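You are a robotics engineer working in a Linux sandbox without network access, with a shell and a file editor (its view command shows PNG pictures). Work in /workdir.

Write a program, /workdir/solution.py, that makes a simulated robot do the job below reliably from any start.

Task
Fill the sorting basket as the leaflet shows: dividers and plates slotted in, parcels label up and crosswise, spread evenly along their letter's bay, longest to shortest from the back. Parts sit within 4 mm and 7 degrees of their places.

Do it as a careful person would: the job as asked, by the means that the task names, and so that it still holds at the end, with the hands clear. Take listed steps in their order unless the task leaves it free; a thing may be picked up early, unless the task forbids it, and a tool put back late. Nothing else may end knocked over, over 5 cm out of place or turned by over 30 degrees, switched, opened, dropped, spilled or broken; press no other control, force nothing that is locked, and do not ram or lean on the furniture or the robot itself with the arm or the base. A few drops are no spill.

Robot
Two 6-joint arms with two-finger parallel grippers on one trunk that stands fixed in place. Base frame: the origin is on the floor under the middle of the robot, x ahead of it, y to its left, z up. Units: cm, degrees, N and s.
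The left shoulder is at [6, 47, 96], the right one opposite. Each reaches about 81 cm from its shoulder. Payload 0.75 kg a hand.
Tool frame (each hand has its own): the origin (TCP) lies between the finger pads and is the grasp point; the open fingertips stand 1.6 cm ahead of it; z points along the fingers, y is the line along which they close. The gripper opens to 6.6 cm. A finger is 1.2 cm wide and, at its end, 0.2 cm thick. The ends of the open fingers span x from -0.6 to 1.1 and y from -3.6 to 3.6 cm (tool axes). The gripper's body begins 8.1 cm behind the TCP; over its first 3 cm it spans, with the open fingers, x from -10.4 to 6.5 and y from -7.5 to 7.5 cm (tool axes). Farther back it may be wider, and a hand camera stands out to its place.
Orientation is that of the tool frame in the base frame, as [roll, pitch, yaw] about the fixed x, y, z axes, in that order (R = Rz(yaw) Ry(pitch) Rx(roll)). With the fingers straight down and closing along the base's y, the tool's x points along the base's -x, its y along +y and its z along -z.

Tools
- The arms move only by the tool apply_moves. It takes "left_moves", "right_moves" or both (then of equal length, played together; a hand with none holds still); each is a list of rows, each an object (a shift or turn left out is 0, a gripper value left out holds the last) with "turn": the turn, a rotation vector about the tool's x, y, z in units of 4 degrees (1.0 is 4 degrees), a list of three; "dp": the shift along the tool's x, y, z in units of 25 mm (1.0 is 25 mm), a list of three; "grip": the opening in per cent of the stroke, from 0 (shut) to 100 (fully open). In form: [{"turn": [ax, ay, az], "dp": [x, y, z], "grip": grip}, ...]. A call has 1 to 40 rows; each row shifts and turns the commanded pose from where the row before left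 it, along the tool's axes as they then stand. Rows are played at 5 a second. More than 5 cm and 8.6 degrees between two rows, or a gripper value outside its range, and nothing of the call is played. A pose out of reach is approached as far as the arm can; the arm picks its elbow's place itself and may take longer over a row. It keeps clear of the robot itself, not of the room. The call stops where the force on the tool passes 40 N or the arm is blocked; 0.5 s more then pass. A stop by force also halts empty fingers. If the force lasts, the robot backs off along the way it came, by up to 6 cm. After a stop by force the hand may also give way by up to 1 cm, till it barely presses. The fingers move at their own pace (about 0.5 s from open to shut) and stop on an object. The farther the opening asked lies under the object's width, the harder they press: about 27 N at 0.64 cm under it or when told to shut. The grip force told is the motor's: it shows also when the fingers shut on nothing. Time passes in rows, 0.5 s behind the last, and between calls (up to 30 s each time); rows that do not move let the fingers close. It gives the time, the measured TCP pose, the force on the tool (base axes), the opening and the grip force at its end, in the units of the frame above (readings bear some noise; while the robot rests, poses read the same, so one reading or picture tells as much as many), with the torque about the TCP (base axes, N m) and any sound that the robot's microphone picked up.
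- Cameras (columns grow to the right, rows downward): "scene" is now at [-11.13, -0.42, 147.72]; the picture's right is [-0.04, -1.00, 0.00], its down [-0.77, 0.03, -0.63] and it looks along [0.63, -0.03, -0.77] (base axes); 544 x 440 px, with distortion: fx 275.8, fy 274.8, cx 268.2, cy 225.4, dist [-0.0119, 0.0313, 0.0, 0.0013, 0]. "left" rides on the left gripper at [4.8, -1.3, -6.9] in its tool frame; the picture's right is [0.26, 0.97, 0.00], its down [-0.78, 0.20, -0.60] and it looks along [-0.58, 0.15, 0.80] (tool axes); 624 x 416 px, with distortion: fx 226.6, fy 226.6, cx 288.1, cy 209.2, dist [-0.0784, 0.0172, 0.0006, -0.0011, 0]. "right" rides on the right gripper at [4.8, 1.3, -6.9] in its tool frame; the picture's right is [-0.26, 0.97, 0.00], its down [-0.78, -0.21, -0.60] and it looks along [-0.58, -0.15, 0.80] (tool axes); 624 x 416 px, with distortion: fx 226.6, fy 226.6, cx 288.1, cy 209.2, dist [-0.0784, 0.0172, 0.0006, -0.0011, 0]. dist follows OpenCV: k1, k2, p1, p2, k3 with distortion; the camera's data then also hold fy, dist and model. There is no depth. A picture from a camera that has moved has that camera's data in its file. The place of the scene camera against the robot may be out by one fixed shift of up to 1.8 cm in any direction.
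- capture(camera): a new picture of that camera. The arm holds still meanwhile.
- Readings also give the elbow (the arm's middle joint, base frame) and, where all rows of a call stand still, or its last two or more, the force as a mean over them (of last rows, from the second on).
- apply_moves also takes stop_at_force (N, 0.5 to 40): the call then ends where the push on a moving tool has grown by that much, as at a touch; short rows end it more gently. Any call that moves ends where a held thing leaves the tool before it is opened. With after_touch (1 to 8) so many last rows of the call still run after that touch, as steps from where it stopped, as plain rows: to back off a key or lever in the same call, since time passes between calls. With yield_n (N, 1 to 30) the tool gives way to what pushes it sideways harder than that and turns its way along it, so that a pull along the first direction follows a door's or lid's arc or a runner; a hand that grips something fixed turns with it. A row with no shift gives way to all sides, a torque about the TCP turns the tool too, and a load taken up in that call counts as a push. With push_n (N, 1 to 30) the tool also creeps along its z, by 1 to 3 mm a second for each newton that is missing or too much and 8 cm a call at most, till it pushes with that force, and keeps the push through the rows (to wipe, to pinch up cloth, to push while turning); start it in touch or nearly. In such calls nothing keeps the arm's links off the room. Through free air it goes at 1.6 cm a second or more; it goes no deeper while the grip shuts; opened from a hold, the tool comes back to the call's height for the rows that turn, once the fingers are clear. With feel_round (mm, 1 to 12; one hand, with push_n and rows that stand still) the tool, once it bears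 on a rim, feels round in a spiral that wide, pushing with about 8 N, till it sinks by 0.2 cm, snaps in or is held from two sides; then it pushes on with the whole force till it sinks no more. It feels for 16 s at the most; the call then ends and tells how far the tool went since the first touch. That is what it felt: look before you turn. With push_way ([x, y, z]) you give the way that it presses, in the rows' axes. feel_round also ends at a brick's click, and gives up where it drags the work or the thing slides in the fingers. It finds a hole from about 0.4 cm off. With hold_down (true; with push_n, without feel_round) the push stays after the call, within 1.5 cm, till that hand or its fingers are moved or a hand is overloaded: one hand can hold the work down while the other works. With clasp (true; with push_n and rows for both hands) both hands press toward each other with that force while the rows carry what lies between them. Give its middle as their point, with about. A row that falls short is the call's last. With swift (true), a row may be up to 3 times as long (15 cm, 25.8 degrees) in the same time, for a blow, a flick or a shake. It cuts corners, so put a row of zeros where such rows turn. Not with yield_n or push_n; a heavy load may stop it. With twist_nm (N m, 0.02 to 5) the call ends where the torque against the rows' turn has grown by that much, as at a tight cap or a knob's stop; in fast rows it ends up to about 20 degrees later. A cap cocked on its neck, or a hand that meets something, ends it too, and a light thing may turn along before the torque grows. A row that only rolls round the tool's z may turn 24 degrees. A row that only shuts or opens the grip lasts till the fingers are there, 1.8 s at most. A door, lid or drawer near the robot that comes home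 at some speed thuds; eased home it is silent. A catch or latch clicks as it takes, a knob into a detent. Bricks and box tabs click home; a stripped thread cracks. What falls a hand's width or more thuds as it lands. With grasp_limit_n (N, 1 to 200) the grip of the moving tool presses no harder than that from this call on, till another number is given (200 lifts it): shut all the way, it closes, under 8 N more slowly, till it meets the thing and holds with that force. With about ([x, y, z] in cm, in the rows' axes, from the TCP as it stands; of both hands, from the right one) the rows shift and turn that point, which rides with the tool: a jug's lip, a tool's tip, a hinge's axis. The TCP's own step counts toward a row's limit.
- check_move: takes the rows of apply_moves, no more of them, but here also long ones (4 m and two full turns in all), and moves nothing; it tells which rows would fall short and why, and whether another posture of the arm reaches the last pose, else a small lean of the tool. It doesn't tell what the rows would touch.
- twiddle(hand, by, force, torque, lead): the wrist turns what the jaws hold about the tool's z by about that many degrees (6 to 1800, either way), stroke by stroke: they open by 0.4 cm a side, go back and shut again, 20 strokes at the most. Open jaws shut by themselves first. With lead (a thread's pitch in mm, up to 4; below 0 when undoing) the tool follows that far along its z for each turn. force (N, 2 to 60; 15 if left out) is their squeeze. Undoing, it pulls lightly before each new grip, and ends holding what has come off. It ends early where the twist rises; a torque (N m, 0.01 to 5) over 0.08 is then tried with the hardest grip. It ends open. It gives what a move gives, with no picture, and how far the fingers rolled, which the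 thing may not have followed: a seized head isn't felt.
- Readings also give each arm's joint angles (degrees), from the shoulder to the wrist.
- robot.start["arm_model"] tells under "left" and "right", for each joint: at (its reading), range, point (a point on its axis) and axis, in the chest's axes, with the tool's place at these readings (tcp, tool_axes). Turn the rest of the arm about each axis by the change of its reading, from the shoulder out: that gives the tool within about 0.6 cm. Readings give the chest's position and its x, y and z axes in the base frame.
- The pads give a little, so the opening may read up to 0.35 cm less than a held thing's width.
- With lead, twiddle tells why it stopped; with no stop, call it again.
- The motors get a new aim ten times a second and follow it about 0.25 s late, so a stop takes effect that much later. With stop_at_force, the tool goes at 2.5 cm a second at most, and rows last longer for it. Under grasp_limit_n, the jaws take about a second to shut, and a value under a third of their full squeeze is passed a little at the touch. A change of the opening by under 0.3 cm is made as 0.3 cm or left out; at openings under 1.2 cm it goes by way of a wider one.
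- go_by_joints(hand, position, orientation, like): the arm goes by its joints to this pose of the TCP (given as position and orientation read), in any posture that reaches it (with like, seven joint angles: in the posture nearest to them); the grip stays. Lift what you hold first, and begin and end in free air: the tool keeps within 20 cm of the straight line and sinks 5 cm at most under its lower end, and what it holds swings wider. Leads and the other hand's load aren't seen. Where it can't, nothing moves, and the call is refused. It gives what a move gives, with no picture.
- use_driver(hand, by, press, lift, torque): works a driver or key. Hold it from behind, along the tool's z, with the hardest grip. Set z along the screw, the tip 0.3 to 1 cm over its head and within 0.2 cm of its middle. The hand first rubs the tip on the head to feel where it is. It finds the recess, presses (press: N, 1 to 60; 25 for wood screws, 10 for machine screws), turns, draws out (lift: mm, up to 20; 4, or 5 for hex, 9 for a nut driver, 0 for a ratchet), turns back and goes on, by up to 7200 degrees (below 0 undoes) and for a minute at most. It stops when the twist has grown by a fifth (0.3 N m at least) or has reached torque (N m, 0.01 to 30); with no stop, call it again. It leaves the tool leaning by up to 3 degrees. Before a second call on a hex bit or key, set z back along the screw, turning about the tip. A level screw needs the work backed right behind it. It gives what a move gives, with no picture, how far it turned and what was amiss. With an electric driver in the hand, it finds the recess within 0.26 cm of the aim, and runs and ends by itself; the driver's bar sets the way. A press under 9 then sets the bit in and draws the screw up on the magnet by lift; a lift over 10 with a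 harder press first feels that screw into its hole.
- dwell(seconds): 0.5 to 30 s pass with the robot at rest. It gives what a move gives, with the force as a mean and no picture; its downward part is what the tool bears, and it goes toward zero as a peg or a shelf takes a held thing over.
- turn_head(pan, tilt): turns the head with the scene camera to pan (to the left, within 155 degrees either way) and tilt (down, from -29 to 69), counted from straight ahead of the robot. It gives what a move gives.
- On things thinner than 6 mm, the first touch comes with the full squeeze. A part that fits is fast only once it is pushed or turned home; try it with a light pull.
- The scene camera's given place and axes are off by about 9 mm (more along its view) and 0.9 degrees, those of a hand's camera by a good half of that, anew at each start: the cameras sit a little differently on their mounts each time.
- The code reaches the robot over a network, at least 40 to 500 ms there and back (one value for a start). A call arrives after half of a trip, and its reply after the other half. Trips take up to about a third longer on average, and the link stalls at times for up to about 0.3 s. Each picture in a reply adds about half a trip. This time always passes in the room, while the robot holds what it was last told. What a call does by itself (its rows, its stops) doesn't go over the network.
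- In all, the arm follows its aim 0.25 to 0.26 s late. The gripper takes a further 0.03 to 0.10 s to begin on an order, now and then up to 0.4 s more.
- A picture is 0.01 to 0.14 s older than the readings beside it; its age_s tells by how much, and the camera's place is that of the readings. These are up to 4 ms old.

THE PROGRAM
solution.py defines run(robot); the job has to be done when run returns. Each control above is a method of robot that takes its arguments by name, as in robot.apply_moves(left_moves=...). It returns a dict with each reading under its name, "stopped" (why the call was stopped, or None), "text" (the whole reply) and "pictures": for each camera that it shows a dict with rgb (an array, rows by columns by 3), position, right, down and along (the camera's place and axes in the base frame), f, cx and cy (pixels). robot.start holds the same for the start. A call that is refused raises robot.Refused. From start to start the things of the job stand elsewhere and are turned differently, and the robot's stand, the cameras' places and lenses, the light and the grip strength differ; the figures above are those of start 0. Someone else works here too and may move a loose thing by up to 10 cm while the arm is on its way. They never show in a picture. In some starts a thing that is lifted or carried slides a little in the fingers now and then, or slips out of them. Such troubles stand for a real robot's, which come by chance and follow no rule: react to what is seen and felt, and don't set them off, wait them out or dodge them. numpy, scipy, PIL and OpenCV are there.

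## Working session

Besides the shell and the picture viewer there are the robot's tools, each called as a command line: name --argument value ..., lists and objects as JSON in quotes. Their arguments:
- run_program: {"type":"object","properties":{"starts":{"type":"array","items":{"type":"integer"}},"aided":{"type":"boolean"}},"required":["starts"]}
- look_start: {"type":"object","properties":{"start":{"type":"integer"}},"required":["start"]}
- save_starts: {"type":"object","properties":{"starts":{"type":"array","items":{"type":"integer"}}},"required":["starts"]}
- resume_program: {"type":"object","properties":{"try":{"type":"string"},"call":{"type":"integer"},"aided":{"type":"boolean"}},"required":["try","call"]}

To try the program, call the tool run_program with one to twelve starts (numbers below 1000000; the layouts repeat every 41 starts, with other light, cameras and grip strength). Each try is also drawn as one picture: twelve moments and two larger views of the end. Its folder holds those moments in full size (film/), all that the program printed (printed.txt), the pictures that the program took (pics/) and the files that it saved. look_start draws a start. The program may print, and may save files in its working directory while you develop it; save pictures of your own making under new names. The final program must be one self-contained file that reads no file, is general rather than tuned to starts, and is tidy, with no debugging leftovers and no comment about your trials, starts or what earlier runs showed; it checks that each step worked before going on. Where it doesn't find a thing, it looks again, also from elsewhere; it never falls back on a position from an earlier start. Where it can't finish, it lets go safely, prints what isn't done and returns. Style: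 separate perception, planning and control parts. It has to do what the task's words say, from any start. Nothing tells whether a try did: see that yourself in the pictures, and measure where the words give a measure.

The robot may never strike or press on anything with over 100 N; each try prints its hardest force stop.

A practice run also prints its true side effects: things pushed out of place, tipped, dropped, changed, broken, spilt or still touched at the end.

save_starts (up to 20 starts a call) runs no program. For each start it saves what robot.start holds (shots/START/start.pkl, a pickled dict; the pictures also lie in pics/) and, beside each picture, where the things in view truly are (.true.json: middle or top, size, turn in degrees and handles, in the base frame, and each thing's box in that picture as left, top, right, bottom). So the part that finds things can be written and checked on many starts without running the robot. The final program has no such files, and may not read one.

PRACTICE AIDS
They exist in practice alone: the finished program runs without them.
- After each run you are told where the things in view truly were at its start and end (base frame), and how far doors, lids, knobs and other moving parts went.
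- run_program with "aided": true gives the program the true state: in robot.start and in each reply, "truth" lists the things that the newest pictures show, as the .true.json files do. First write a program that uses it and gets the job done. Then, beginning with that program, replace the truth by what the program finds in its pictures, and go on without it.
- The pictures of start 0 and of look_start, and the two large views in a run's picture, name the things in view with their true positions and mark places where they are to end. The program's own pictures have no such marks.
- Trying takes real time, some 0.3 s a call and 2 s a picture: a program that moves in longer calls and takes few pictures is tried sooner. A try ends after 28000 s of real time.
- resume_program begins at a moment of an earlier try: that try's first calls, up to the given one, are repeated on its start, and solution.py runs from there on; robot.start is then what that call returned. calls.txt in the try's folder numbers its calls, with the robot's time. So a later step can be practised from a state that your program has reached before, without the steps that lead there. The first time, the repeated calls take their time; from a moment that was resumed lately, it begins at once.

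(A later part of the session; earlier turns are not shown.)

run_program --starts '[47,58,59,68,75,80]'

```text
start 47: the program ran to its end; ended at 1599 s after 728 calls; force stops 0; side effects: none; picture: runs/031_start47/film.png
truly, at the start (base frame, cm): basket divider middle [50.0, -40.0, 79.7], turned -90.0 degrees; basket divider middle [50.0, -45.2, 79.7], turned -90.0 degrees; blue letter plate middle [55.0, -31.5, 78.5], turned -90.0 degrees; green letter plate middle [64.0, -31.5, 78.5], turned -90.0 degrees; yellow letter plate middle [59.5, -31.5, 78.5], turned -90.0 degrees; thick parcel middle [53.1, 35.7, 77.8], turned -73.0 degrees; flat parcel middle [45.5, -32.0, 76.7], turned -98.0 degrees; roll parcel middle [36.5, 22.5, 77.0], turned -78.0 degrees; tiny parcel middle [63.0, 22.0, 76.7], turned -100.0 degrees; long parcel middle [36.5, 33.5, 77.3], turned -95.0 degrees; short parcel middle [54.8, 24.2, 77.1], turned -72.0 degrees; slim parcel middle [45.7, 33.0, 76.8], turned 69.0 degrees; wide parcel middle [36.5, -32.0, 77.1], turned -83.0 degrees; square parcel middle [45.3, 23.5, 77.4], turned -94.0 degrees; stubby parcel middle [63.2, 34.0, 77.2], turned -75.0 degrees; right drawer of the table middle [49.8, -34.0, 65.5], slid to 0.0 (shut 0.0, open 31.0)
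truly, at the end (base frame, cm): basket divider middle [51.0, 1.5, 80.1], turned -90.0 degrees; basket divider middle [51.1, -9.7, 80.1], turned -90.0 degrees; blue letter plate middle [66.3, 7.1, 89.8], turned -90.0 degrees; green letter plate middle [66.3, -4.1, 89.8], turned -90.0 degrees; yellow letter plate middle [66.3, -15.3, 89.8], turned -90.0 degrees; thick parcel middle [59.9, 7.2, 78.2], turned -88.0 degrees; flat parcel middle [52.9, 7.2, 77.1], turned -89.0 degrees; roll parcel middle [46.9, 7.1, 77.4], turned -91.0 degrees; tiny parcel middle [41.6, 7.2, 77.1], turned -90.0 degrees; long parcel middle [59.2, -4.0, 77.7], turned -91.0 degrees; short parcel middle [51.1, -4.0, 77.5], turned -90.0 degrees; slim parcel middle [43.2, -3.9, 77.2], turned -91.0 degrees; wide parcel middle [59.1, -15.2, 77.5], turned -89.0 degrees; square parcel middle [51.1, -15.3, 77.8], turned -89.0 degrees; stubby parcel middle [43.1, -15.4, 77.6], turned -91.0 degrees
truly, parts that move: right drawer of the table slides from 0 (shut) to 310 (open) mm: 0 at the start, 0 to 0 on the way, 0 at the end; left drawer of the table slides from 0 (shut) to 310 (open) mm: 0 at the start, 0 to 0 on the way, 0 at the end
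The basket is filled as the leaflet shows.

start 58: the program ran to its end; ended at 1561 s after 653 calls; force stops 0; side effects: none; picture: runs/031_start58/film.png
truly, at the start (base frame, cm): basket divider middle [45.0, -40.0, 79.7], turned -90.0 degrees; basket divider middle [45.0, -45.2, 79.7], turned -90.0 degrees; blue letter plate middle [50.0, -31.5, 78.5], turned -90.0 degrees; green letter plate middle [59.0, -31.5, 78.5], turned -90.0 degrees; yellow letter plate middle [54.5, -31.5, 78.5], turned -90.0 degrees; thick parcel middle [49.0, 33.5, 77.8], turned -84.0 degrees; flat parcel middle [40.5, -32.0, 76.7], turned -98.0 degrees; roll parcel middle [31.5, 22.5, 77.0], turned -78.0 degrees; tiny parcel middle [55.6, 21.8, 76.7], turned -155.0 degrees; long parcel middle [31.5, 33.5, 77.3], turned -95.0 degrees; short parcel middle [49.2, 22.8, 77.1], turned -86.0 degrees; slim parcel middle [41.0, 31.6, 76.8], turned -170.0 degrees; wide parcel middle [31.5, -32.0, 77.1], turned -83.0 degrees; square parcel middle [40.3, 23.5, 77.4], turned -94.0 degrees; stubby parcel middle [58.2, 34.0, 77.2], turned -75.0 degrees; sorting basket middle [46.2, -4.0, 82.2], turned -90.0 degrees
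truly, at the end (base frame, cm): basket divider middle [45.9, 1.7, 80.1], turned -90.0 degrees; basket divider middle [46.2, -9.5, 80.1], turned -90.0 degrees; blue letter plate middle [61.2, 7.4, 89.8], turned -90.0 degrees; green letter plate middle [61.2, -3.9, 89.8], turned -90.0 degrees; yellow letter plate middle [61.3, -15.0, 89.8], turned -90.0 degrees; thick parcel middle [54.7, 7.4, 78.2], turned -87.0 degrees; flat parcel middle [47.7, 7.4, 77.1], turned -89.0 degrees; roll parcel middle [41.7, 7.3, 77.4], turned -90.0 degrees; tiny parcel middle [36.4, 7.2, 77.1], turned -92.0 degrees; long parcel middle [54.0, -3.7, 77.7], turned -89.0 degrees; short parcel middle [46.0, -3.9, 77.5], turned -90.0 degrees; slim parcel middle [38.2, -4.0, 77.2], turned -91.0 degrees; wide parcel middle [54.1, -15.0, 77.5], turned -89.0 degrees; square parcel middle [46.0, -15.2, 77.8], turned -90.0 degrees; stubby parcel middle [38.1, -15.0, 77.6], turned -90.0 degrees
truly, parts that move: right drawer of the table slides from 0 (shut) to 310 (open) mm: 0 at the start, 0 to 0 on the way, 0 at the end; left drawer of the table slides from 0 (shut) to 310 (open) mm: 0 at the start, 0 to 0 on the way, 0 at the end
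The basket is filled as the leaflet shows.

start 59: the program ran to its end; ended at 1377 s after 719 calls; force stops 0; side effects: none; picture: runs/031_start59/film.png
truly, at the start (base frame, cm): basket divider middle [50.0, -40.0, 79.7], turned -90.0 degrees; basket divider middle [50.0, -45.2, 79.7], turned -90.0 degrees; blue letter plate middle [55.0, -31.5, 78.5], turned -90.0 degrees; green letter plate middle [64.0, -31.5, 78.5], turned -90.0 degrees; yellow letter plate middle [59.5, -31.5, 78.5], turned -90.0 degrees; thick parcel middle [54.0, 33.5, 77.8], turned -84.0 degrees; flat parcel middle [45.5, -32.0, 76.7], turned -98.0 degrees; roll parcel middle [38.5, 23.1, 77.0], turned 70.0 degrees; tiny parcel middle [63.0, 22.0, 76.7], turned -100.0 degrees; long parcel middle [36.5, 33.5, 77.3], turned -95.0 degrees; short parcel middle [54.2, 22.8, 77.1], turned -86.0 degrees; slim parcel middle [46.0, 37.4, 76.8], turned -101.0 degrees; wide parcel middle [36.5, -32.0, 77.1], turned -83.0 degrees; square parcel middle [45.3, 23.5, 77.4], turned -94.0 degrees; stubby parcel middle [64.1, 29.8, 77.2], turned -65.0 degrees; sorting basket middle [51.2, -4.0, 82.2], turned -90.0 degrees
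truly, at the end (base frame, cm): basket divider middle [50.9, 1.6, 80.1], turned -90.0 degrees; basket divider middle [51.1, -9.6, 80.1], turned -90.0 degrees; blue letter plate middle [66.2, 7.1, 89.8], turned -90.0 degrees; green letter plate middle [66.2, -4.1, 89.8], turned -90.0 degrees; yellow letter plate middle [66.2, -15.3, 89.8], turned -90.0 degrees; thick parcel middle [59.8, 7.2, 78.2], turned -89.0 degrees; flat parcel middle [52.8, 7.2, 77.1], turned -89.0 degrees; roll parcel middle [46.7, 7.2, 77.4], turned -90.0 degrees; tiny parcel middle [41.5, 7.3, 77.1], turned -90.0 degrees; long parcel middle [59.1, -4.2, 77.7], turned -89.0 degrees; short parcel middle [51.1, -4.0, 77.5], turned -90.0 degrees; slim parcel middle [43.1, -4.1, 77.2], turned -89.0 degrees; wide parcel middle [59.1, -15.1, 77.5], turned -89.0 degrees; square parcel middle [51.0, -15.2, 77.8], turned -89.0 degrees; stubby parcel middle [43.0, -15.1, 77.6], turned -90.0 degrees
truly, parts that move: right drawer of the table slides from 0 (shut) to 310 (open) mm: 0 at the start, 0 to 0 on the way, 0 at the end; left drawer of the table slides from 0 (shut) to 310 (open) mm: 0 at the start, 0 to 0 on the way, 0 at the end
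trouble: the fingers missed the long parcel
The basket is filled as the leaflet shows.

start 68: the program ran to its end; ended at 1521 s after 740 calls; force stops 0; side effects: none; picture: runs/031_start68/film.png
truly, at the start (base frame, cm): basket divider middle [40.0, -50.0, 79.7], turned -90.0 degrees; basket divider middle [40.0, -55.2, 79.7], turned -90.0 degrees; blue letter plate middle [45.0, -41.5, 78.5], turned -90.0 degrees; green letter plate middle [54.0, -41.5, 78.5], turned -90.0 degrees; yellow letter plate middle [49.5, -41.5, 78.5], turned -90.0 degrees; thick parcel middle [43.5, 24.4, 77.8], turned 50.0 degrees; flat parcel middle [35.5, -42.0, 76.7], turned -98.0 degrees; roll parcel middle [26.5, 12.5, 77.0], turned -78.0 degrees; tiny parcel middle [53.0, 12.0, 76.7], turned -100.0 degrees; long parcel middle [26.5, 23.5, 77.3], turned -95.0 degrees; short parcel middle [46.7, 12.8, 77.1], turned -73.0 degrees; slim parcel middle [34.4, 21.9, 76.8], turned -8.0 degrees; wide parcel middle [26.5, -42.0, 77.1], turned -83.0 degrees; square parcel middle [35.3, 13.5, 77.4], turned -94.0 degrees; stubby parcel middle [53.2, 24.0, 77.2], turned -75.0 degrees; sorting basket middle [41.2, -14.0, 82.2], turned -90.0 degrees
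truly, at the end (base frame, cm): basket divider middle [41.3, -8.5, 80.1], turned -90.0 degrees; basket divider middle [41.3, -19.6, 80.1], turned -90.0 degrees; blue letter plate middle [56.4, -2.9, 89.8], turned -90.0 degrees; green letter plate middle [56.3, -14.1, 89.8], turned -90.0 degrees; yellow letter plate middle [56.3, -25.3, 89.8], turned -90.0 degrees; thick parcel middle [50.0, -2.9, 78.2], turned -90.0 degrees; flat parcel middle [43.1, -2.9, 77.1], turned -89.0 degrees; roll parcel middle [36.9, -2.8, 77.4], turned -90.0 degrees; tiny parcel middle [31.7, -2.8, 77.1], turned -92.0 degrees; long parcel middle [49.2, -14.1, 77.7], turned -89.0 degrees; short parcel middle [41.4, -14.0, 77.5], turned -90.0 degrees; slim parcel middle [33.3, -14.0, 77.2], turned -89.0 degrees; wide parcel middle [49.3, -25.2, 77.5], turned -90.0 degrees; square parcel middle [41.2, -25.2, 77.8], turned -90.0 degrees; stubby parcel middle [33.2, -25.0, 77.6], turned -90.0 degrees; sorting basket middle [41.2, -14.1, 82.2], turned -90.0 degrees
trouble: the fingers missed the tiny parcel
The basket is filled as the leaflet shows.

start 75: the program ran to its end; ended at 1446 s after 634 calls; force stops 0; side effects: none; picture: runs/031_start75/film.png
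truly, at the start (base frame, cm): basket divider middle [45.0, -30.0, 79.7], turned -90.0 degrees; basket divider middle [45.0, -35.2, 79.7], turned -90.0 degrees; blue letter plate middle [50.0, -21.5, 78.5], turned -90.0 degrees; green letter plate middle [59.0, -21.5, 78.5], turned -90.0 degrees; yellow letter plate middle [54.5, -21.5, 78.5], turned -90.0 degrees; thick parcel middle [49.0, 43.5, 77.8], turned -84.0 degrees; flat parcel middle [40.5, -22.0, 76.7], turned -98.0 degrees; roll parcel middle [31.5, 32.5, 77.0], turned -78.0 degrees; tiny parcel middle [58.0, 32.0, 76.7], turned -100.0 degrees; long parcel middle [31.5, 43.5, 77.3], turned -95.0 degrees; short parcel middle [49.2, 32.8, 77.1], turned -86.0 degrees; slim parcel middle [42.7, 42.3, 76.8], turned 90.0 degrees; wide parcel middle [31.5, -22.0, 77.1], turned -83.0 degrees; square parcel middle [40.3, 33.5, 77.4], turned -94.0 degrees; stubby parcel middle [58.2, 44.0, 77.2], turned -75.0 degrees; sorting basket middle [46.2, 6.0, 82.2], turned -90.0 degrees
truly, at the end (base frame, cm): basket divider middle [46.4, 11.6, 80.1], turned -90.0 degrees; basket divider middle [46.5, 0.4, 80.1], turned -90.0 degrees; blue letter plate middle [61.3, 17.3, 89.8], turned -89.0 degrees; green letter plate middle [61.3, 6.1, 89.8], turned -90.0 degrees; yellow letter plate middle [61.4, -5.1, 89.8], turned -90.0 degrees; thick parcel middle [54.9, 17.3, 78.2], turned -89.0 degrees; flat parcel middle [47.8, 17.3, 77.1], turned -88.0 degrees; roll parcel middle [41.9, 16.9, 77.4], turned -90.0 degrees; tiny parcel middle [36.6, 17.3, 77.1], turned -89.0 degrees; long parcel middle [54.1, 5.9, 77.7], turned -90.0 degrees; short parcel middle [46.2, 6.0, 77.5], turned -90.0 degrees; slim parcel middle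 [38.2, 6.0, 77.2], turned -91.0 degrees; wide parcel middle [54.3, -5.3, 77.5], turned -89.0 degrees; square parcel middle [46.2, -5.3, 77.8], turned -89.0 degrees; stubby parcel middle [38.2, -5.4, 77.6], turned -91.0 degrees
truly, parts that move: right drawer of the table slides from 0 (shut) to 310 (open) mm: 0 at the start, 0 to 0 on the way, 0 at the end; left drawer of the table slides from 0 (shut) to 310 (open) mm: 0 at the start, 0 to 0 on the way, 0 at the end
The basket is filled as the leaflet shows.

start 80: the program ran to its end; ended at 2276 s after 1115 calls; force stops 0; side effects: none; picture: runs/031_start80/film.png
truly, at the start (base frame, cm): basket divider middle [50.0, -50.0, 79.7], turned -90.0 degrees; basket divider middle [50.0, -55.2, 79.7], turned -90.0 degrees; blue letter plate middle [55.0, -41.5, 78.5], turned -90.0 degrees; green letter plate middle [64.0, -41.5, 78.5], turned -90.0 degrees; yellow letter plate middle [59.5, -41.5, 78.5], turned -90.0 degrees; thick parcel middle [52.0, 24.1, 77.8], turned -24.0 degrees; flat parcel middle [45.5, -42.0, 76.7], turned -98.0 degrees; roll parcel middle [36.5, 12.5, 77.0], turned -78.0 degrees; tiny parcel middle [61.5, 16.8, 76.7], turned -49.0 degrees; long parcel middle [36.5, 23.5, 77.3], turned -95.0 degrees; short parcel middle [51.6, 12.1, 77.1], turned -87.0 degrees; slim parcel middle [43.5, 21.0, 76.8], turned 96.0 degrees; wide parcel middle [36.5, -42.0, 77.1], turned -83.0 degrees; square parcel middle [45.3, 13.5, 77.4], turned -94.0 degrees; stubby parcel middle [63.2, 24.0, 77.2], turned -75.0 degrees; sorting basket middle [51.2, -14.0, 82.2], turned -90.0 degrees
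truly, at the end (base frame, cm): basket divider middle [51.5, -8.5, 80.1], turned -90.0 degrees; basket divider middle [51.5, -19.7, 80.1], turned -90.0 degrees; blue letter plate middle [66.3, -2.9, 89.9], turned -90.0 degrees; green letter plate middle [66.4, -14.1, 89.9], turned -90.0 degrees; yellow letter plate middle [66.3, -25.3, 89.9], turned -90.0 degrees; thick parcel middle [61.4, -3.0, 78.2], turned -90.0 degrees; flat parcel middle [53.1, -2.8, 77.1], turned -89.0 degrees; roll parcel middle [47.2, -2.9, 77.4], turned -91.0 degrees; tiny parcel middle [41.9, -2.9, 77.1], turned -92.0 degrees; long parcel middle [59.1, -14.1, 77.7], turned -90.0 degrees; short parcel middle [51.2, -14.0, 77.5], turned -90.0 degrees; slim parcel middle [43.3, -14.1, 77.2], turned -90.0 degrees; wide parcel middle [61.0, -25.4, 77.5], turned -89.0 degrees; square parcel middle [51.3, -25.4, 77.8], turned -90.0 degrees; stubby parcel middle [43.4, -25.2, 77.6], turned -90.0 degrees
truly, parts that move: right drawer of the table slides from 0 (shut) to 310 (open) mm: 0 at the start, 0 to 0 on the way, 0 at the end; left drawer of the table slides from 0 (shut) to 310 (open) mm: 0 at the start, 0 to 0 on the way, 0 at the end
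trouble: a move was stopped: stopped in row 10 (left hand): the held thing left the tool; the commanded pose is now the measured one
no way to bring the thick parcel to its place
no way to bring the thick parcel to its place
no way to bring the thick parcel to its place
no way to bring the wide parcel to its place
no way to bring the thick parcel to its place
no way to bring the wide parcel to its place
no way to bring the thick parcel to its place
no way to bring the wide parcel to its place
no way to bring the thick parcel to its place
no way to bring the wide parcel to its place
Not in place: thick parcel, wide parcel.
```

View /workdir/runs/031_start80/film.png

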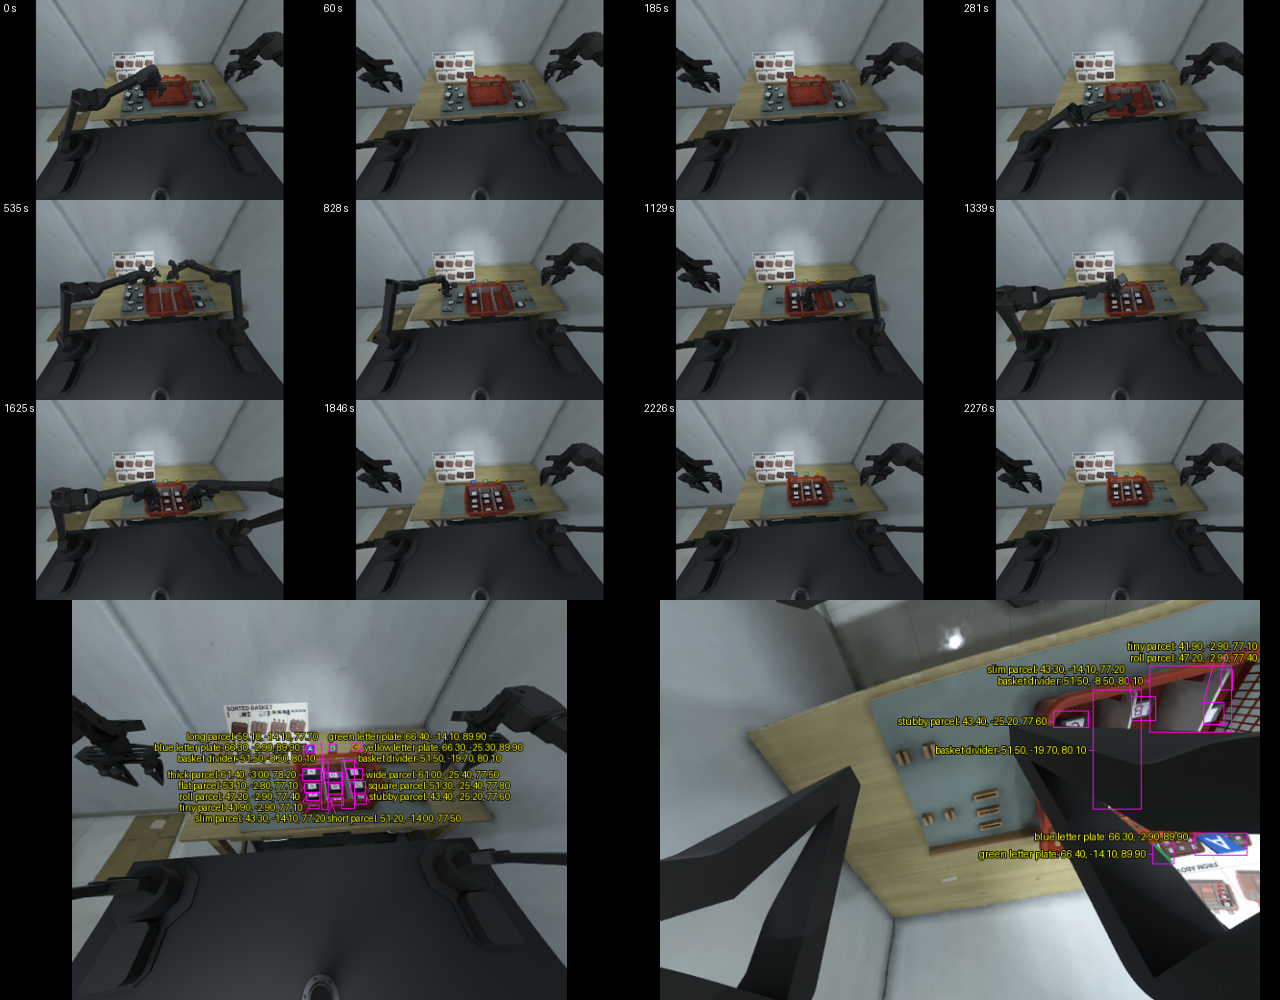

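```bash
cd /workdir
ls runs/031_start80/pics | wc -l; ls runs/031_start80/pics | tail -150 | grep png | tr '\n' ' '; cat runs/031_start80/pics/$(ls runs/031_start80/pics | grep json | tail -1) | head -c 900
```

```text
596
787_left.png 788_right.png 790_left.png 791_right.png 793_left.png 794_right.png 796_left.png 797_right.png 799_left.png 800_right.png 802_left.png 803_right.png 805_left.png 806_right.png 808_left.png 809_right.png 811_left.png 812_right.png 814_left.png 815_right.png 817_left.png 818_right.png 820_left.png 821_right.png 832_scene.png 834_right.png 836_scene.png 838_right.png 840_right.png 842_right.png 844_right.png 846_right.png 848_right.png 850_right.png 852_right.png 854_right.png 858_left.png 861_right.png 869_left.png 870_right.png 872_left.png 873_right.png 875_left.png 876_right.png 888_scene.png 890_right.png 892_right.png 894_right.png 896_right.png 899_left.png 902_left.png 904_left.png 907_right.png 909_right.png 911_right.png 931_right.png 933_scene.png 935_right.png 937_right.png 939_right.png 941_right.png 943_right.png 945_right.png 947_right.png 949_right.png 951_right.png 953_right.png 955_right.png 957_right.png 959_right.png 961_right.png 964_left.png 968_right.png 991_right.png 993_right.png {"position": [33.61, -5.25, 98.72], "right": [-0.961, 0.2757, -0.0218], "down": [0.2092, 0.7763, 0.5947], "along": [0.1809, 0.5668, -0.8037], "f": 226.6, "cx": 288.1, "cy": 209.2, "fy": 226.6, "dist": [-0.0784, 0.0172, 0.0006, -0.0011, 0], "model": "radial", "age_s": 0.031}
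```

```bash
cd /workdir && wc -l src/*.py && cat dev/mk.sh && cat tmp/tr.py
```

```text
   134 src/10_geometry.py
   148 src/20_robot.py
   136 src/30_kit.py
   113 src/35_world.py
   191 src/40_views.py
   247 src/42_basket.py
   374 src/44_parts.py
    75 src/50_routes.py
   414 src/52_grips.py
   121 src/54_basket_plans.py
   191 src/60_arm.py
   106 src/62_rig.py
   229 src/63_eyes.py
   273 src/64_handling.py
   163 src/70_job.py
  2915 total
#!/bin/bash
cd /workdir; cat src/*.py dev/harness.py dev/aid.py dev/hooks.py dev/$1.py > solution.py; python3 -m py_compile solution.py
exec(open('/workdir/dev/lib.py').read())
d=sys.argv[1];T={};last=None
for r in views_of('runs/'+d):
    now={t['name']:t for t in r['truth'] or [] if 'divider' not in t['name']}
    T.update(now)
    if 'sorting basket' not in now: continue
    b=now['sorting basket'];B=flat_pose(*b['centre'][:2],BASKET_FLOOR,b['yaw']+90)
    row={p.name[:5]:(inverse(B)@true_pose(now[p.name])-p.place)[:2,3] for p in PARCELS if p.name in now}
    row={k:v for k,v in row.items() if abs(v).max()<2.5}
    last=last or {}
    if any(k not in last or abs(v-last[k]).max()>.25 for k,v in row.items()) or r["tag"] in ("slide","end","relocate"):
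        print(r['n'],r['tag'][:14],b['centre'][:2],b['yaw'],' '.join('%s %.1f,%.1f'%(k,*v) for k,v in row.items()));last.update(row)
```

```bash
cd /workdir && cat src/64_handling.py
```

```text
# ======================================================================================================================
# Control: taking, passing, placing and inserting parts
# ======================================================================================================================

SQUEEZE = {"parcel": 15.0, "plate": 200.0, "divider": 200.0}
LIGHT_SQUEEZE = 6.0
AS_PLANNED = (0.4, 5.0)  # how far things may lie from where a plan has them


def centred(part, grip, opening):
    """The grip after the fingers have pushed the part to their middle, and squared it up unless it has stuck askew."""
    axis = np.argmax(abs(grip[:3, 1]))
    closing = np.eye(3)[axis] * np.sign(grip[axis, 1])
    squaring = np.cross(grip[:3, 1], closing) * (opening < part.size[axis] + 0.15)
    rotation = Rotation.from_rotvec(squaring).as_matrix() @ grip[:3, :3]
    return make_pose(rotation, apply(grip, [PAD])[0] * (closing == 0) - rotation @ PAD)


class Handler:
    """Carries out the steps of a plan. A step ends early where a look shows that the plan no longer holds."""

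    def __init__(self, rig, eyes):
        self.rig, self.eyes, self.world = rig, eyes, rig.world
        self.drag_lead = collections.defaultdict(shift)  # how far beyond its place each parcel has to be dragged

    def _check_hold(self, hand):
        held = self.rig.held[hand]
        if not held.fits(self.rig.arms[hand].opening):
            raise Trouble(f"the {held.part.name} has slipped out of the fingers")

    def _shut_on(self, hand, part, pose, width, origin):
        """Shuts the fingers on a part that is at a pose. Tells whether they hold it."""
        arm = self.rig.arms[hand]
        grip = inverse(pose) @ arm.tool
        arm.grip(0, SQUEEZE[part.kind])
        held = Held(part, centred(part, grip, arm.opening), width, origin)
        self.rig.held[hand] = held if held.fits(arm.opening) else None
        return self.rig.held[hand] is not None

    def _withdraw(self, reach):
        arm = self.rig.arms[reach.hand]
        self.rig.held[reach.hand] = None
        arm.grip(reach.opening)
        arm.through(way_up(arm.tool, reach.lift)[1:])

    def _straddle(self, part, reach):
        """Brings the open fingers round a part. Gives the tool's aim, or None if the part is not as planned."""
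        rig, hand, arm = self.rig, reach.hand, self.rig.arms[reach.hand]
        rig.open(hand)
        rig.go(hand, way_up(reach.tool, reach.lift)[-1])
        if not self.eyes.confirm(part, hand) or not alike(self.world.poses[part], reach.pose, *AS_PLANNED):
            return None
        way = way_up(self.world.poses[part] @ inverse(reach.pose) @ reach.tool, reach.lift)
        rig.open(hand, reach.opening)
        arm.through(way[-2:2:-1], 2.5)
        arm.settle(way[3], (0.25, 0.25, 0.4, 2, 2, 2), tries=3)
        arm.through(way[2::-1], 1.5)
        arm.settle(way[0], (0.2, 0.2, 0.15, 1.5, 1.5, 1.0), tries=3)
        return way[0]

    def _leave(self, part, reach, pose):
        """Lets go of a part at a pose, and measures where it has come to rest."""
        self.world.poses[part] = pose
        self._withdraw(reach)
        self.rig.open(reach.hand)
        self.eyes.measure(part, self.eyes.picture(reach.hand))

    def pick(self, part, reach):
        if self._straddle(part, reach) is None:
            return
        arm, origin = self.rig.arms[reach.hand], self.world.poses[part]
        self.world.forget(part)
        if not self._shut_on(reach.hand, part, origin, reach.width, origin):
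            self._withdraw(reach)
            raise Trouble(f"the fingers missed the {part.name}")
        way = way_up(arm.tool, reach.lift, part)
        if not arm.draw_up(min(SLOT_DEPTH[part.kind], reach.lift - 2)):
            self._leave(part, reach, origin)
            raise Trouble(f"the {part.name} sticks")
        arm.through(way[way[:, 2, 3] > arm.tool[2, 3] + 0.3], 1.5)

    def drag(self, part, reach):
        """Takes light hold of a parcel that lies near its place, and drags it there."""
        world, arm, aim = self.world, self.rig.arms[reach.hand], self._straddle(part, reach)
        if aim is None:
            return
        grip = inverse(world.poses[part]) @ aim
        along = (inverse(aim) @ arm.tool)[:3, 3] * [1, 0, 1]
        goal = self.drag_lead[part] @ world.target(part) @ grip @ shift(*along)
        arm.grip(0, LIGHT_SQUEEZE)
        arm.line(goal, 0.7, free=False)
        arm.settle(goal, (0.07, 0.07, 0.2, 2, 2, 1.2), inverse(grip)[:3, 3], free=False)
        self._leave(part, reach, world.target(part))
        if world.in_place(part, 0.7, 10.0):
            self.drag_lead[part] = shift(*0.7 * (world.target(part) - world.poses[part])[:2, 3]) @ self.drag_lead[part]

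    def put(self, reach):
        """Sets the held part down or slots it in, and measures where it has come to rest."""
        rig, world, hand, arm = self.rig, self.world, reach.hand, self.rig.arms[reach.hand]
        held, basket, inside = rig.held[hand], world.basket, world.in_basket(reach.pose)
        part = held.part

        def look(looker):
            """Gives the part's place and the tool's pose for it, as they now are."""
            self._check_hold(hand)
            view = self.eyes.check_grip(hand, looker)
            if inside:
                self.eyes.track_basket(view)
            moved = world.basket @ inverse(basket) if inside else np.eye(4)
            return moved @ reach.pose, moved @ reach.tool @ inverse(reach.grip) @ held.final_grip

        rig.go(hand, way_up(reach.tool, reach.lift, part)[-1])
        pose, tool = look(hand)
        if not alike(tool, reach.tool, *AS_PLANNED):
            return
        way, above = way_up(tool, reach.lift, part), shift(z=SLOT_DEPTH[part.kind] + 0.8) @ tool
        arm.through([*way[way[:, 2, 3] > above[2, 3] + 1][-2::-1], above])
        middle = inverse(held.grip)[:3, 3]
        arm.settle(above, (0.2, 0.2, 0.3, 2, 2, 2), middle, tries=3)
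        if part.kind == "parcel":
            pose, tool = look(hand)
            arm.line(shift(z=0.12) @ tool, 1.0)
            arm.settle(shift(z=0.12) @ tool, (0.1, 0.1, 0.12, 2, 2, 1.5), middle)
        else:
            looker = other(hand) if part.kind == "plate" and self.eyes.watch(hand) else hand
            pose = self._insert(reach, Entry.best(rig.obstacles(hand), hand, pose, held), looker, look)
            rig.park(other(hand))
        self._leave(part, reach, pose)

    def _insert(self, reach, entry, looker, look):
        """Dips the held part at the likeliest places of its slot until it goes in. Gives the slot's pose."""
        arm, held = self.rig.arms[reach.hand], self.rig.held[reach.hand]
        search = SlotSearch(held.part, entry.tilt != 0)
        if entry.tilt:
            arm.line(shift(z=0.3) @ entry.tools(reach.pose, held)[0])
        for _ in range(12):
            seat, tool = look(looker)
            if not alike(tool, reach.tool, 1.0, 7.0):
                raise Trouble(f"the {held.part.name} has turned in the fingers")
            aim, to_lead = seat @ search.best_guess(), inverse(held.grip) @ entry.lead
            over, mouth, inside, *squaring = entry.tools(aim, held)
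            arm.line(over, 1.0, free=False)
            arm.settle(over, (0.08, 0.08, 0.2, 0.8, 0.8, 0.5), to_lead[:3, 3], tries=5)
            arm.line(mouth, 0.7, free=False)
            met = inverse(seat) @ arm.tool @ to_lead
            if not arm.sinks([inside], 0.4):
                search.failed_at(met)
            elif ((not entry.tilt or arm.sinks(squaring, 0.5)) and self._push_home(reach.hand, aim)
                  and self._is_seated(reach.hand, looker, seat)):
                return seat
            if held.pivots:
                arm.grip(0)
            arm.line(shift(z=(over - arm.tool)[2, 3] + 0.2) @ arm.tool, 1.0, free=False)
        raise Trouble(f"the {held.part.name} does not go in")

    def _push_home(self, hand, slot):
        """Takes a part that has entered its slot down to the bottom. Tells whether it got there."""
        arm, held = self.rig.arms[hand], self.rig.held[hand]
        if held.pivots:
            arm.grip(0, LIGHT_SQUEEZE)
        return arm.sinks([shift(z=-0.25) @ slot @ held.final_grip], 0.25 + 0.25 * SLOT_DEPTH[held.part.kind])

    def _is_seated(self, hand, looker, seat):
        """Whether a part that has gone down is in its slot, rather than beside it."""
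        arm, held = self.rig.arms[hand], self.rig.held[hand]
        arm.relax()
        if looker == hand:
            return True
        pose = self.eyes.held_pose(self.eyes.picture(looker), hand, lowest=seat[2, 3] - 0.8)
        pose = arm.tool @ inverse(held.final_grip) if pose is None else pose
        return (abs(apply(inverse(seat) @ pose, [(0, 0, -1.2)])[0, :2]) < (0.7, 0.42)).all()

    def hand_over(self, giver, step):
        rig, taker, held = self.rig, step.hand, self.rig.held[giver]
        arm, planned = rig.arms[taker], held.grip
        rig.go(giver, step.pose @ held.grip)
        rig.open(taker)
        rig.route(taker, solve_joints(taker, step.pose @ step.grip @ shift(z=-HANDOVER_BACK)))
        self._check_hold(giver)
        self.eyes.check_grip(giver)
        self.eyes.check_grip(giver, looker=taker)
        if not alike(held.grip, planned, *AS_PLANNED):
            return
        pose, leaver = rig.arms[giver].tool @ inverse(held.grip), taker
        tool = pose @ step.grip
        rig.open(taker, min(step.width + 2 * HANDOVER_GAP, FULL_OPENING))
        try:
            arm.line(tool @ shift(z=-3.0), 2.0)
            arm.settle(tool @ shift(z=-3.0), (0.2, 0.2, 0.2, 2, 2, 2), tries=3)
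            arm.line(tool, 1.2)
            arm.settle(tool, (0.15, 0.15, 0.15, 2, 2, 2), tries=3)
            if not self._shut_on(taker, held.part, pose, step.width, held.origin):
                raise Trouble(f"the {taker} hand missed the {held.part.name}")
            leaver = giver
        finally:
            rig.held[leaver] = None
            rig.arms[leaver].grip((held if leaver == giver else step).width + 2 * HANDOVER_GAP)
            rig.arms[leaver].line(rig.arms[leaver].tool @ shift(z=-HANDOVER_BACK), 2.0)

    def slide_basket(self, goal, tolerance):
        """Slides the basket by its front rim until it is within a length and an angle of the goal."""
        rig, world, before = self.rig, self.world, self.world.basket
        grips = {hand: rim_grip(hand, before, goal) for hand in HANDS}
        rig.park(*HANDS)
        for hand, grip in grips.items():
            rig.open(hand, 4.5)
            rig.route(hand, solve_joints(hand, before @ grip @ shift(z=-RIM_BACK)))
            self.eyes.track_basket(self.eyes.picture(hand))
        if not alike(world.basket, before, 1.0, 3.0):
            raise Trouble("the basket has moved")
        with contextlib.ExitStack() as afterwards:
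            for hand, arm in rig.arms.items():
                arm.line(world.basket @ grips[hand])
                afterwards.callback(self._leave_rim, hand)
                arm.settle(world.basket @ grips[hand], (0.15, 0.15, 0.15, 2, 2, 1))
            for arm in rig.arms.values():
                arm.grip(0)
                afterwards.callback(arm.relax)
                if abs(arm.opening - RIM_WIDTH) > 0.6:
                    raise Trouble("the fingers missed the basket's rim")
            self._steer_basket(goal, tolerance)
        self.eyes.relocate_basket()

    def _steer_basket(self, goal, tolerance):
        """Moves the held basket in ever shorter stretches, for friction lets it be steered only while it slides."""
        world, arms = self.world, self.rig.arms.values()
        ahead = goal[:2, 0] * np.sign((goal - world.basket)[:2, 3] @ goal[:2, 0] + 1e-9)
        for _ in range(14):
            if alike(world.basket, goal, *tolerance):
                return
            left = max((goal - world.basket)[:2, 3] @ ahead, 0.0)
            motions = blend(world.basket, shift(*-ahead * min(0.3 * left, 3.0)) @ goal, 0.5) @ inverse(world.basket)
            before = [arm.tool for arm in arms]
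            play(self.rig.robot, {arm: arm.commands_under_load(motions) for arm in arms})
            world.move_basket(carried_along(world.basket, before, [arm.tool for arm in arms]))
            self.eyes.track_basket_by_both()

    def _leave_rim(self, hand):
        arm = self.rig.arms[hand]
        arm.grip(4.5)
        arm.line(arm.tool @ shift(z=-RIM_BACK))
        self.rig.open(hand)

    def back_off(self):
        """After trouble: notes a part that is no longer held, and lifts the hands clear of what is round them."""
        rig = self.rig
        for hand, arm in rig.arms.items():
            arm.slack.distrust()
            if held := rig.held[hand]:
                arm.grip(0, SQUEEZE[held.part.kind])
                if not held.fits(arm.opening):
                    self.world.last_seen[held.part] = (arm.tool @ inverse(held.grip))[:3, 3]
                    rig.held[hand] = held = None
            if Obstacles(self.world).clearance(apply(arm.tool, rig.points(hand))) < 2.2 or arm.tool[2, 3] < 84:
                arm.through(way_up(arm.tool, 10.0, held and held.part)[1:], 1.5)
            if not held:
                rig.open(hand)

    def lay_down(self, hand):
        """Lowers the held part, however it is held, to the freest place on the hand's side of the board."""
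        arm, held = self.rig.arms[hand], self.rig.held[hand]
        x, y, yaw = grid(range(-12, 1, 3), SIDE[hand] * np.arange(28, 39, 3), (-90, 0, 90))
        tools = self.world.board @ flat_pose(x, y, 24, yaw) @ turn("y", 180)
        points = apply(tools, self.rig.points(hand))
        rooms = (points[..., 2] - Obstacles(self.world).at(points)[..., -2]).min(axis=1) - 0.5
        best = np.argmax(rooms - joint_cost(solve_joints(hand, tools[:, None])))
        self.rig.go(hand, tools[best])
        with contextlib.suppress(Trouble):
            arm.line(shift(z=-rooms[best]) @ tools[best], 1.0, free=False, stop_at_force=12)
        self.world.last_seen[held.part] = arm.tool[:3, 3]
        self._withdraw(Reach(hand, None, held.grip, held.width, arm.tool, held.width + 1.5, 10.0))
```

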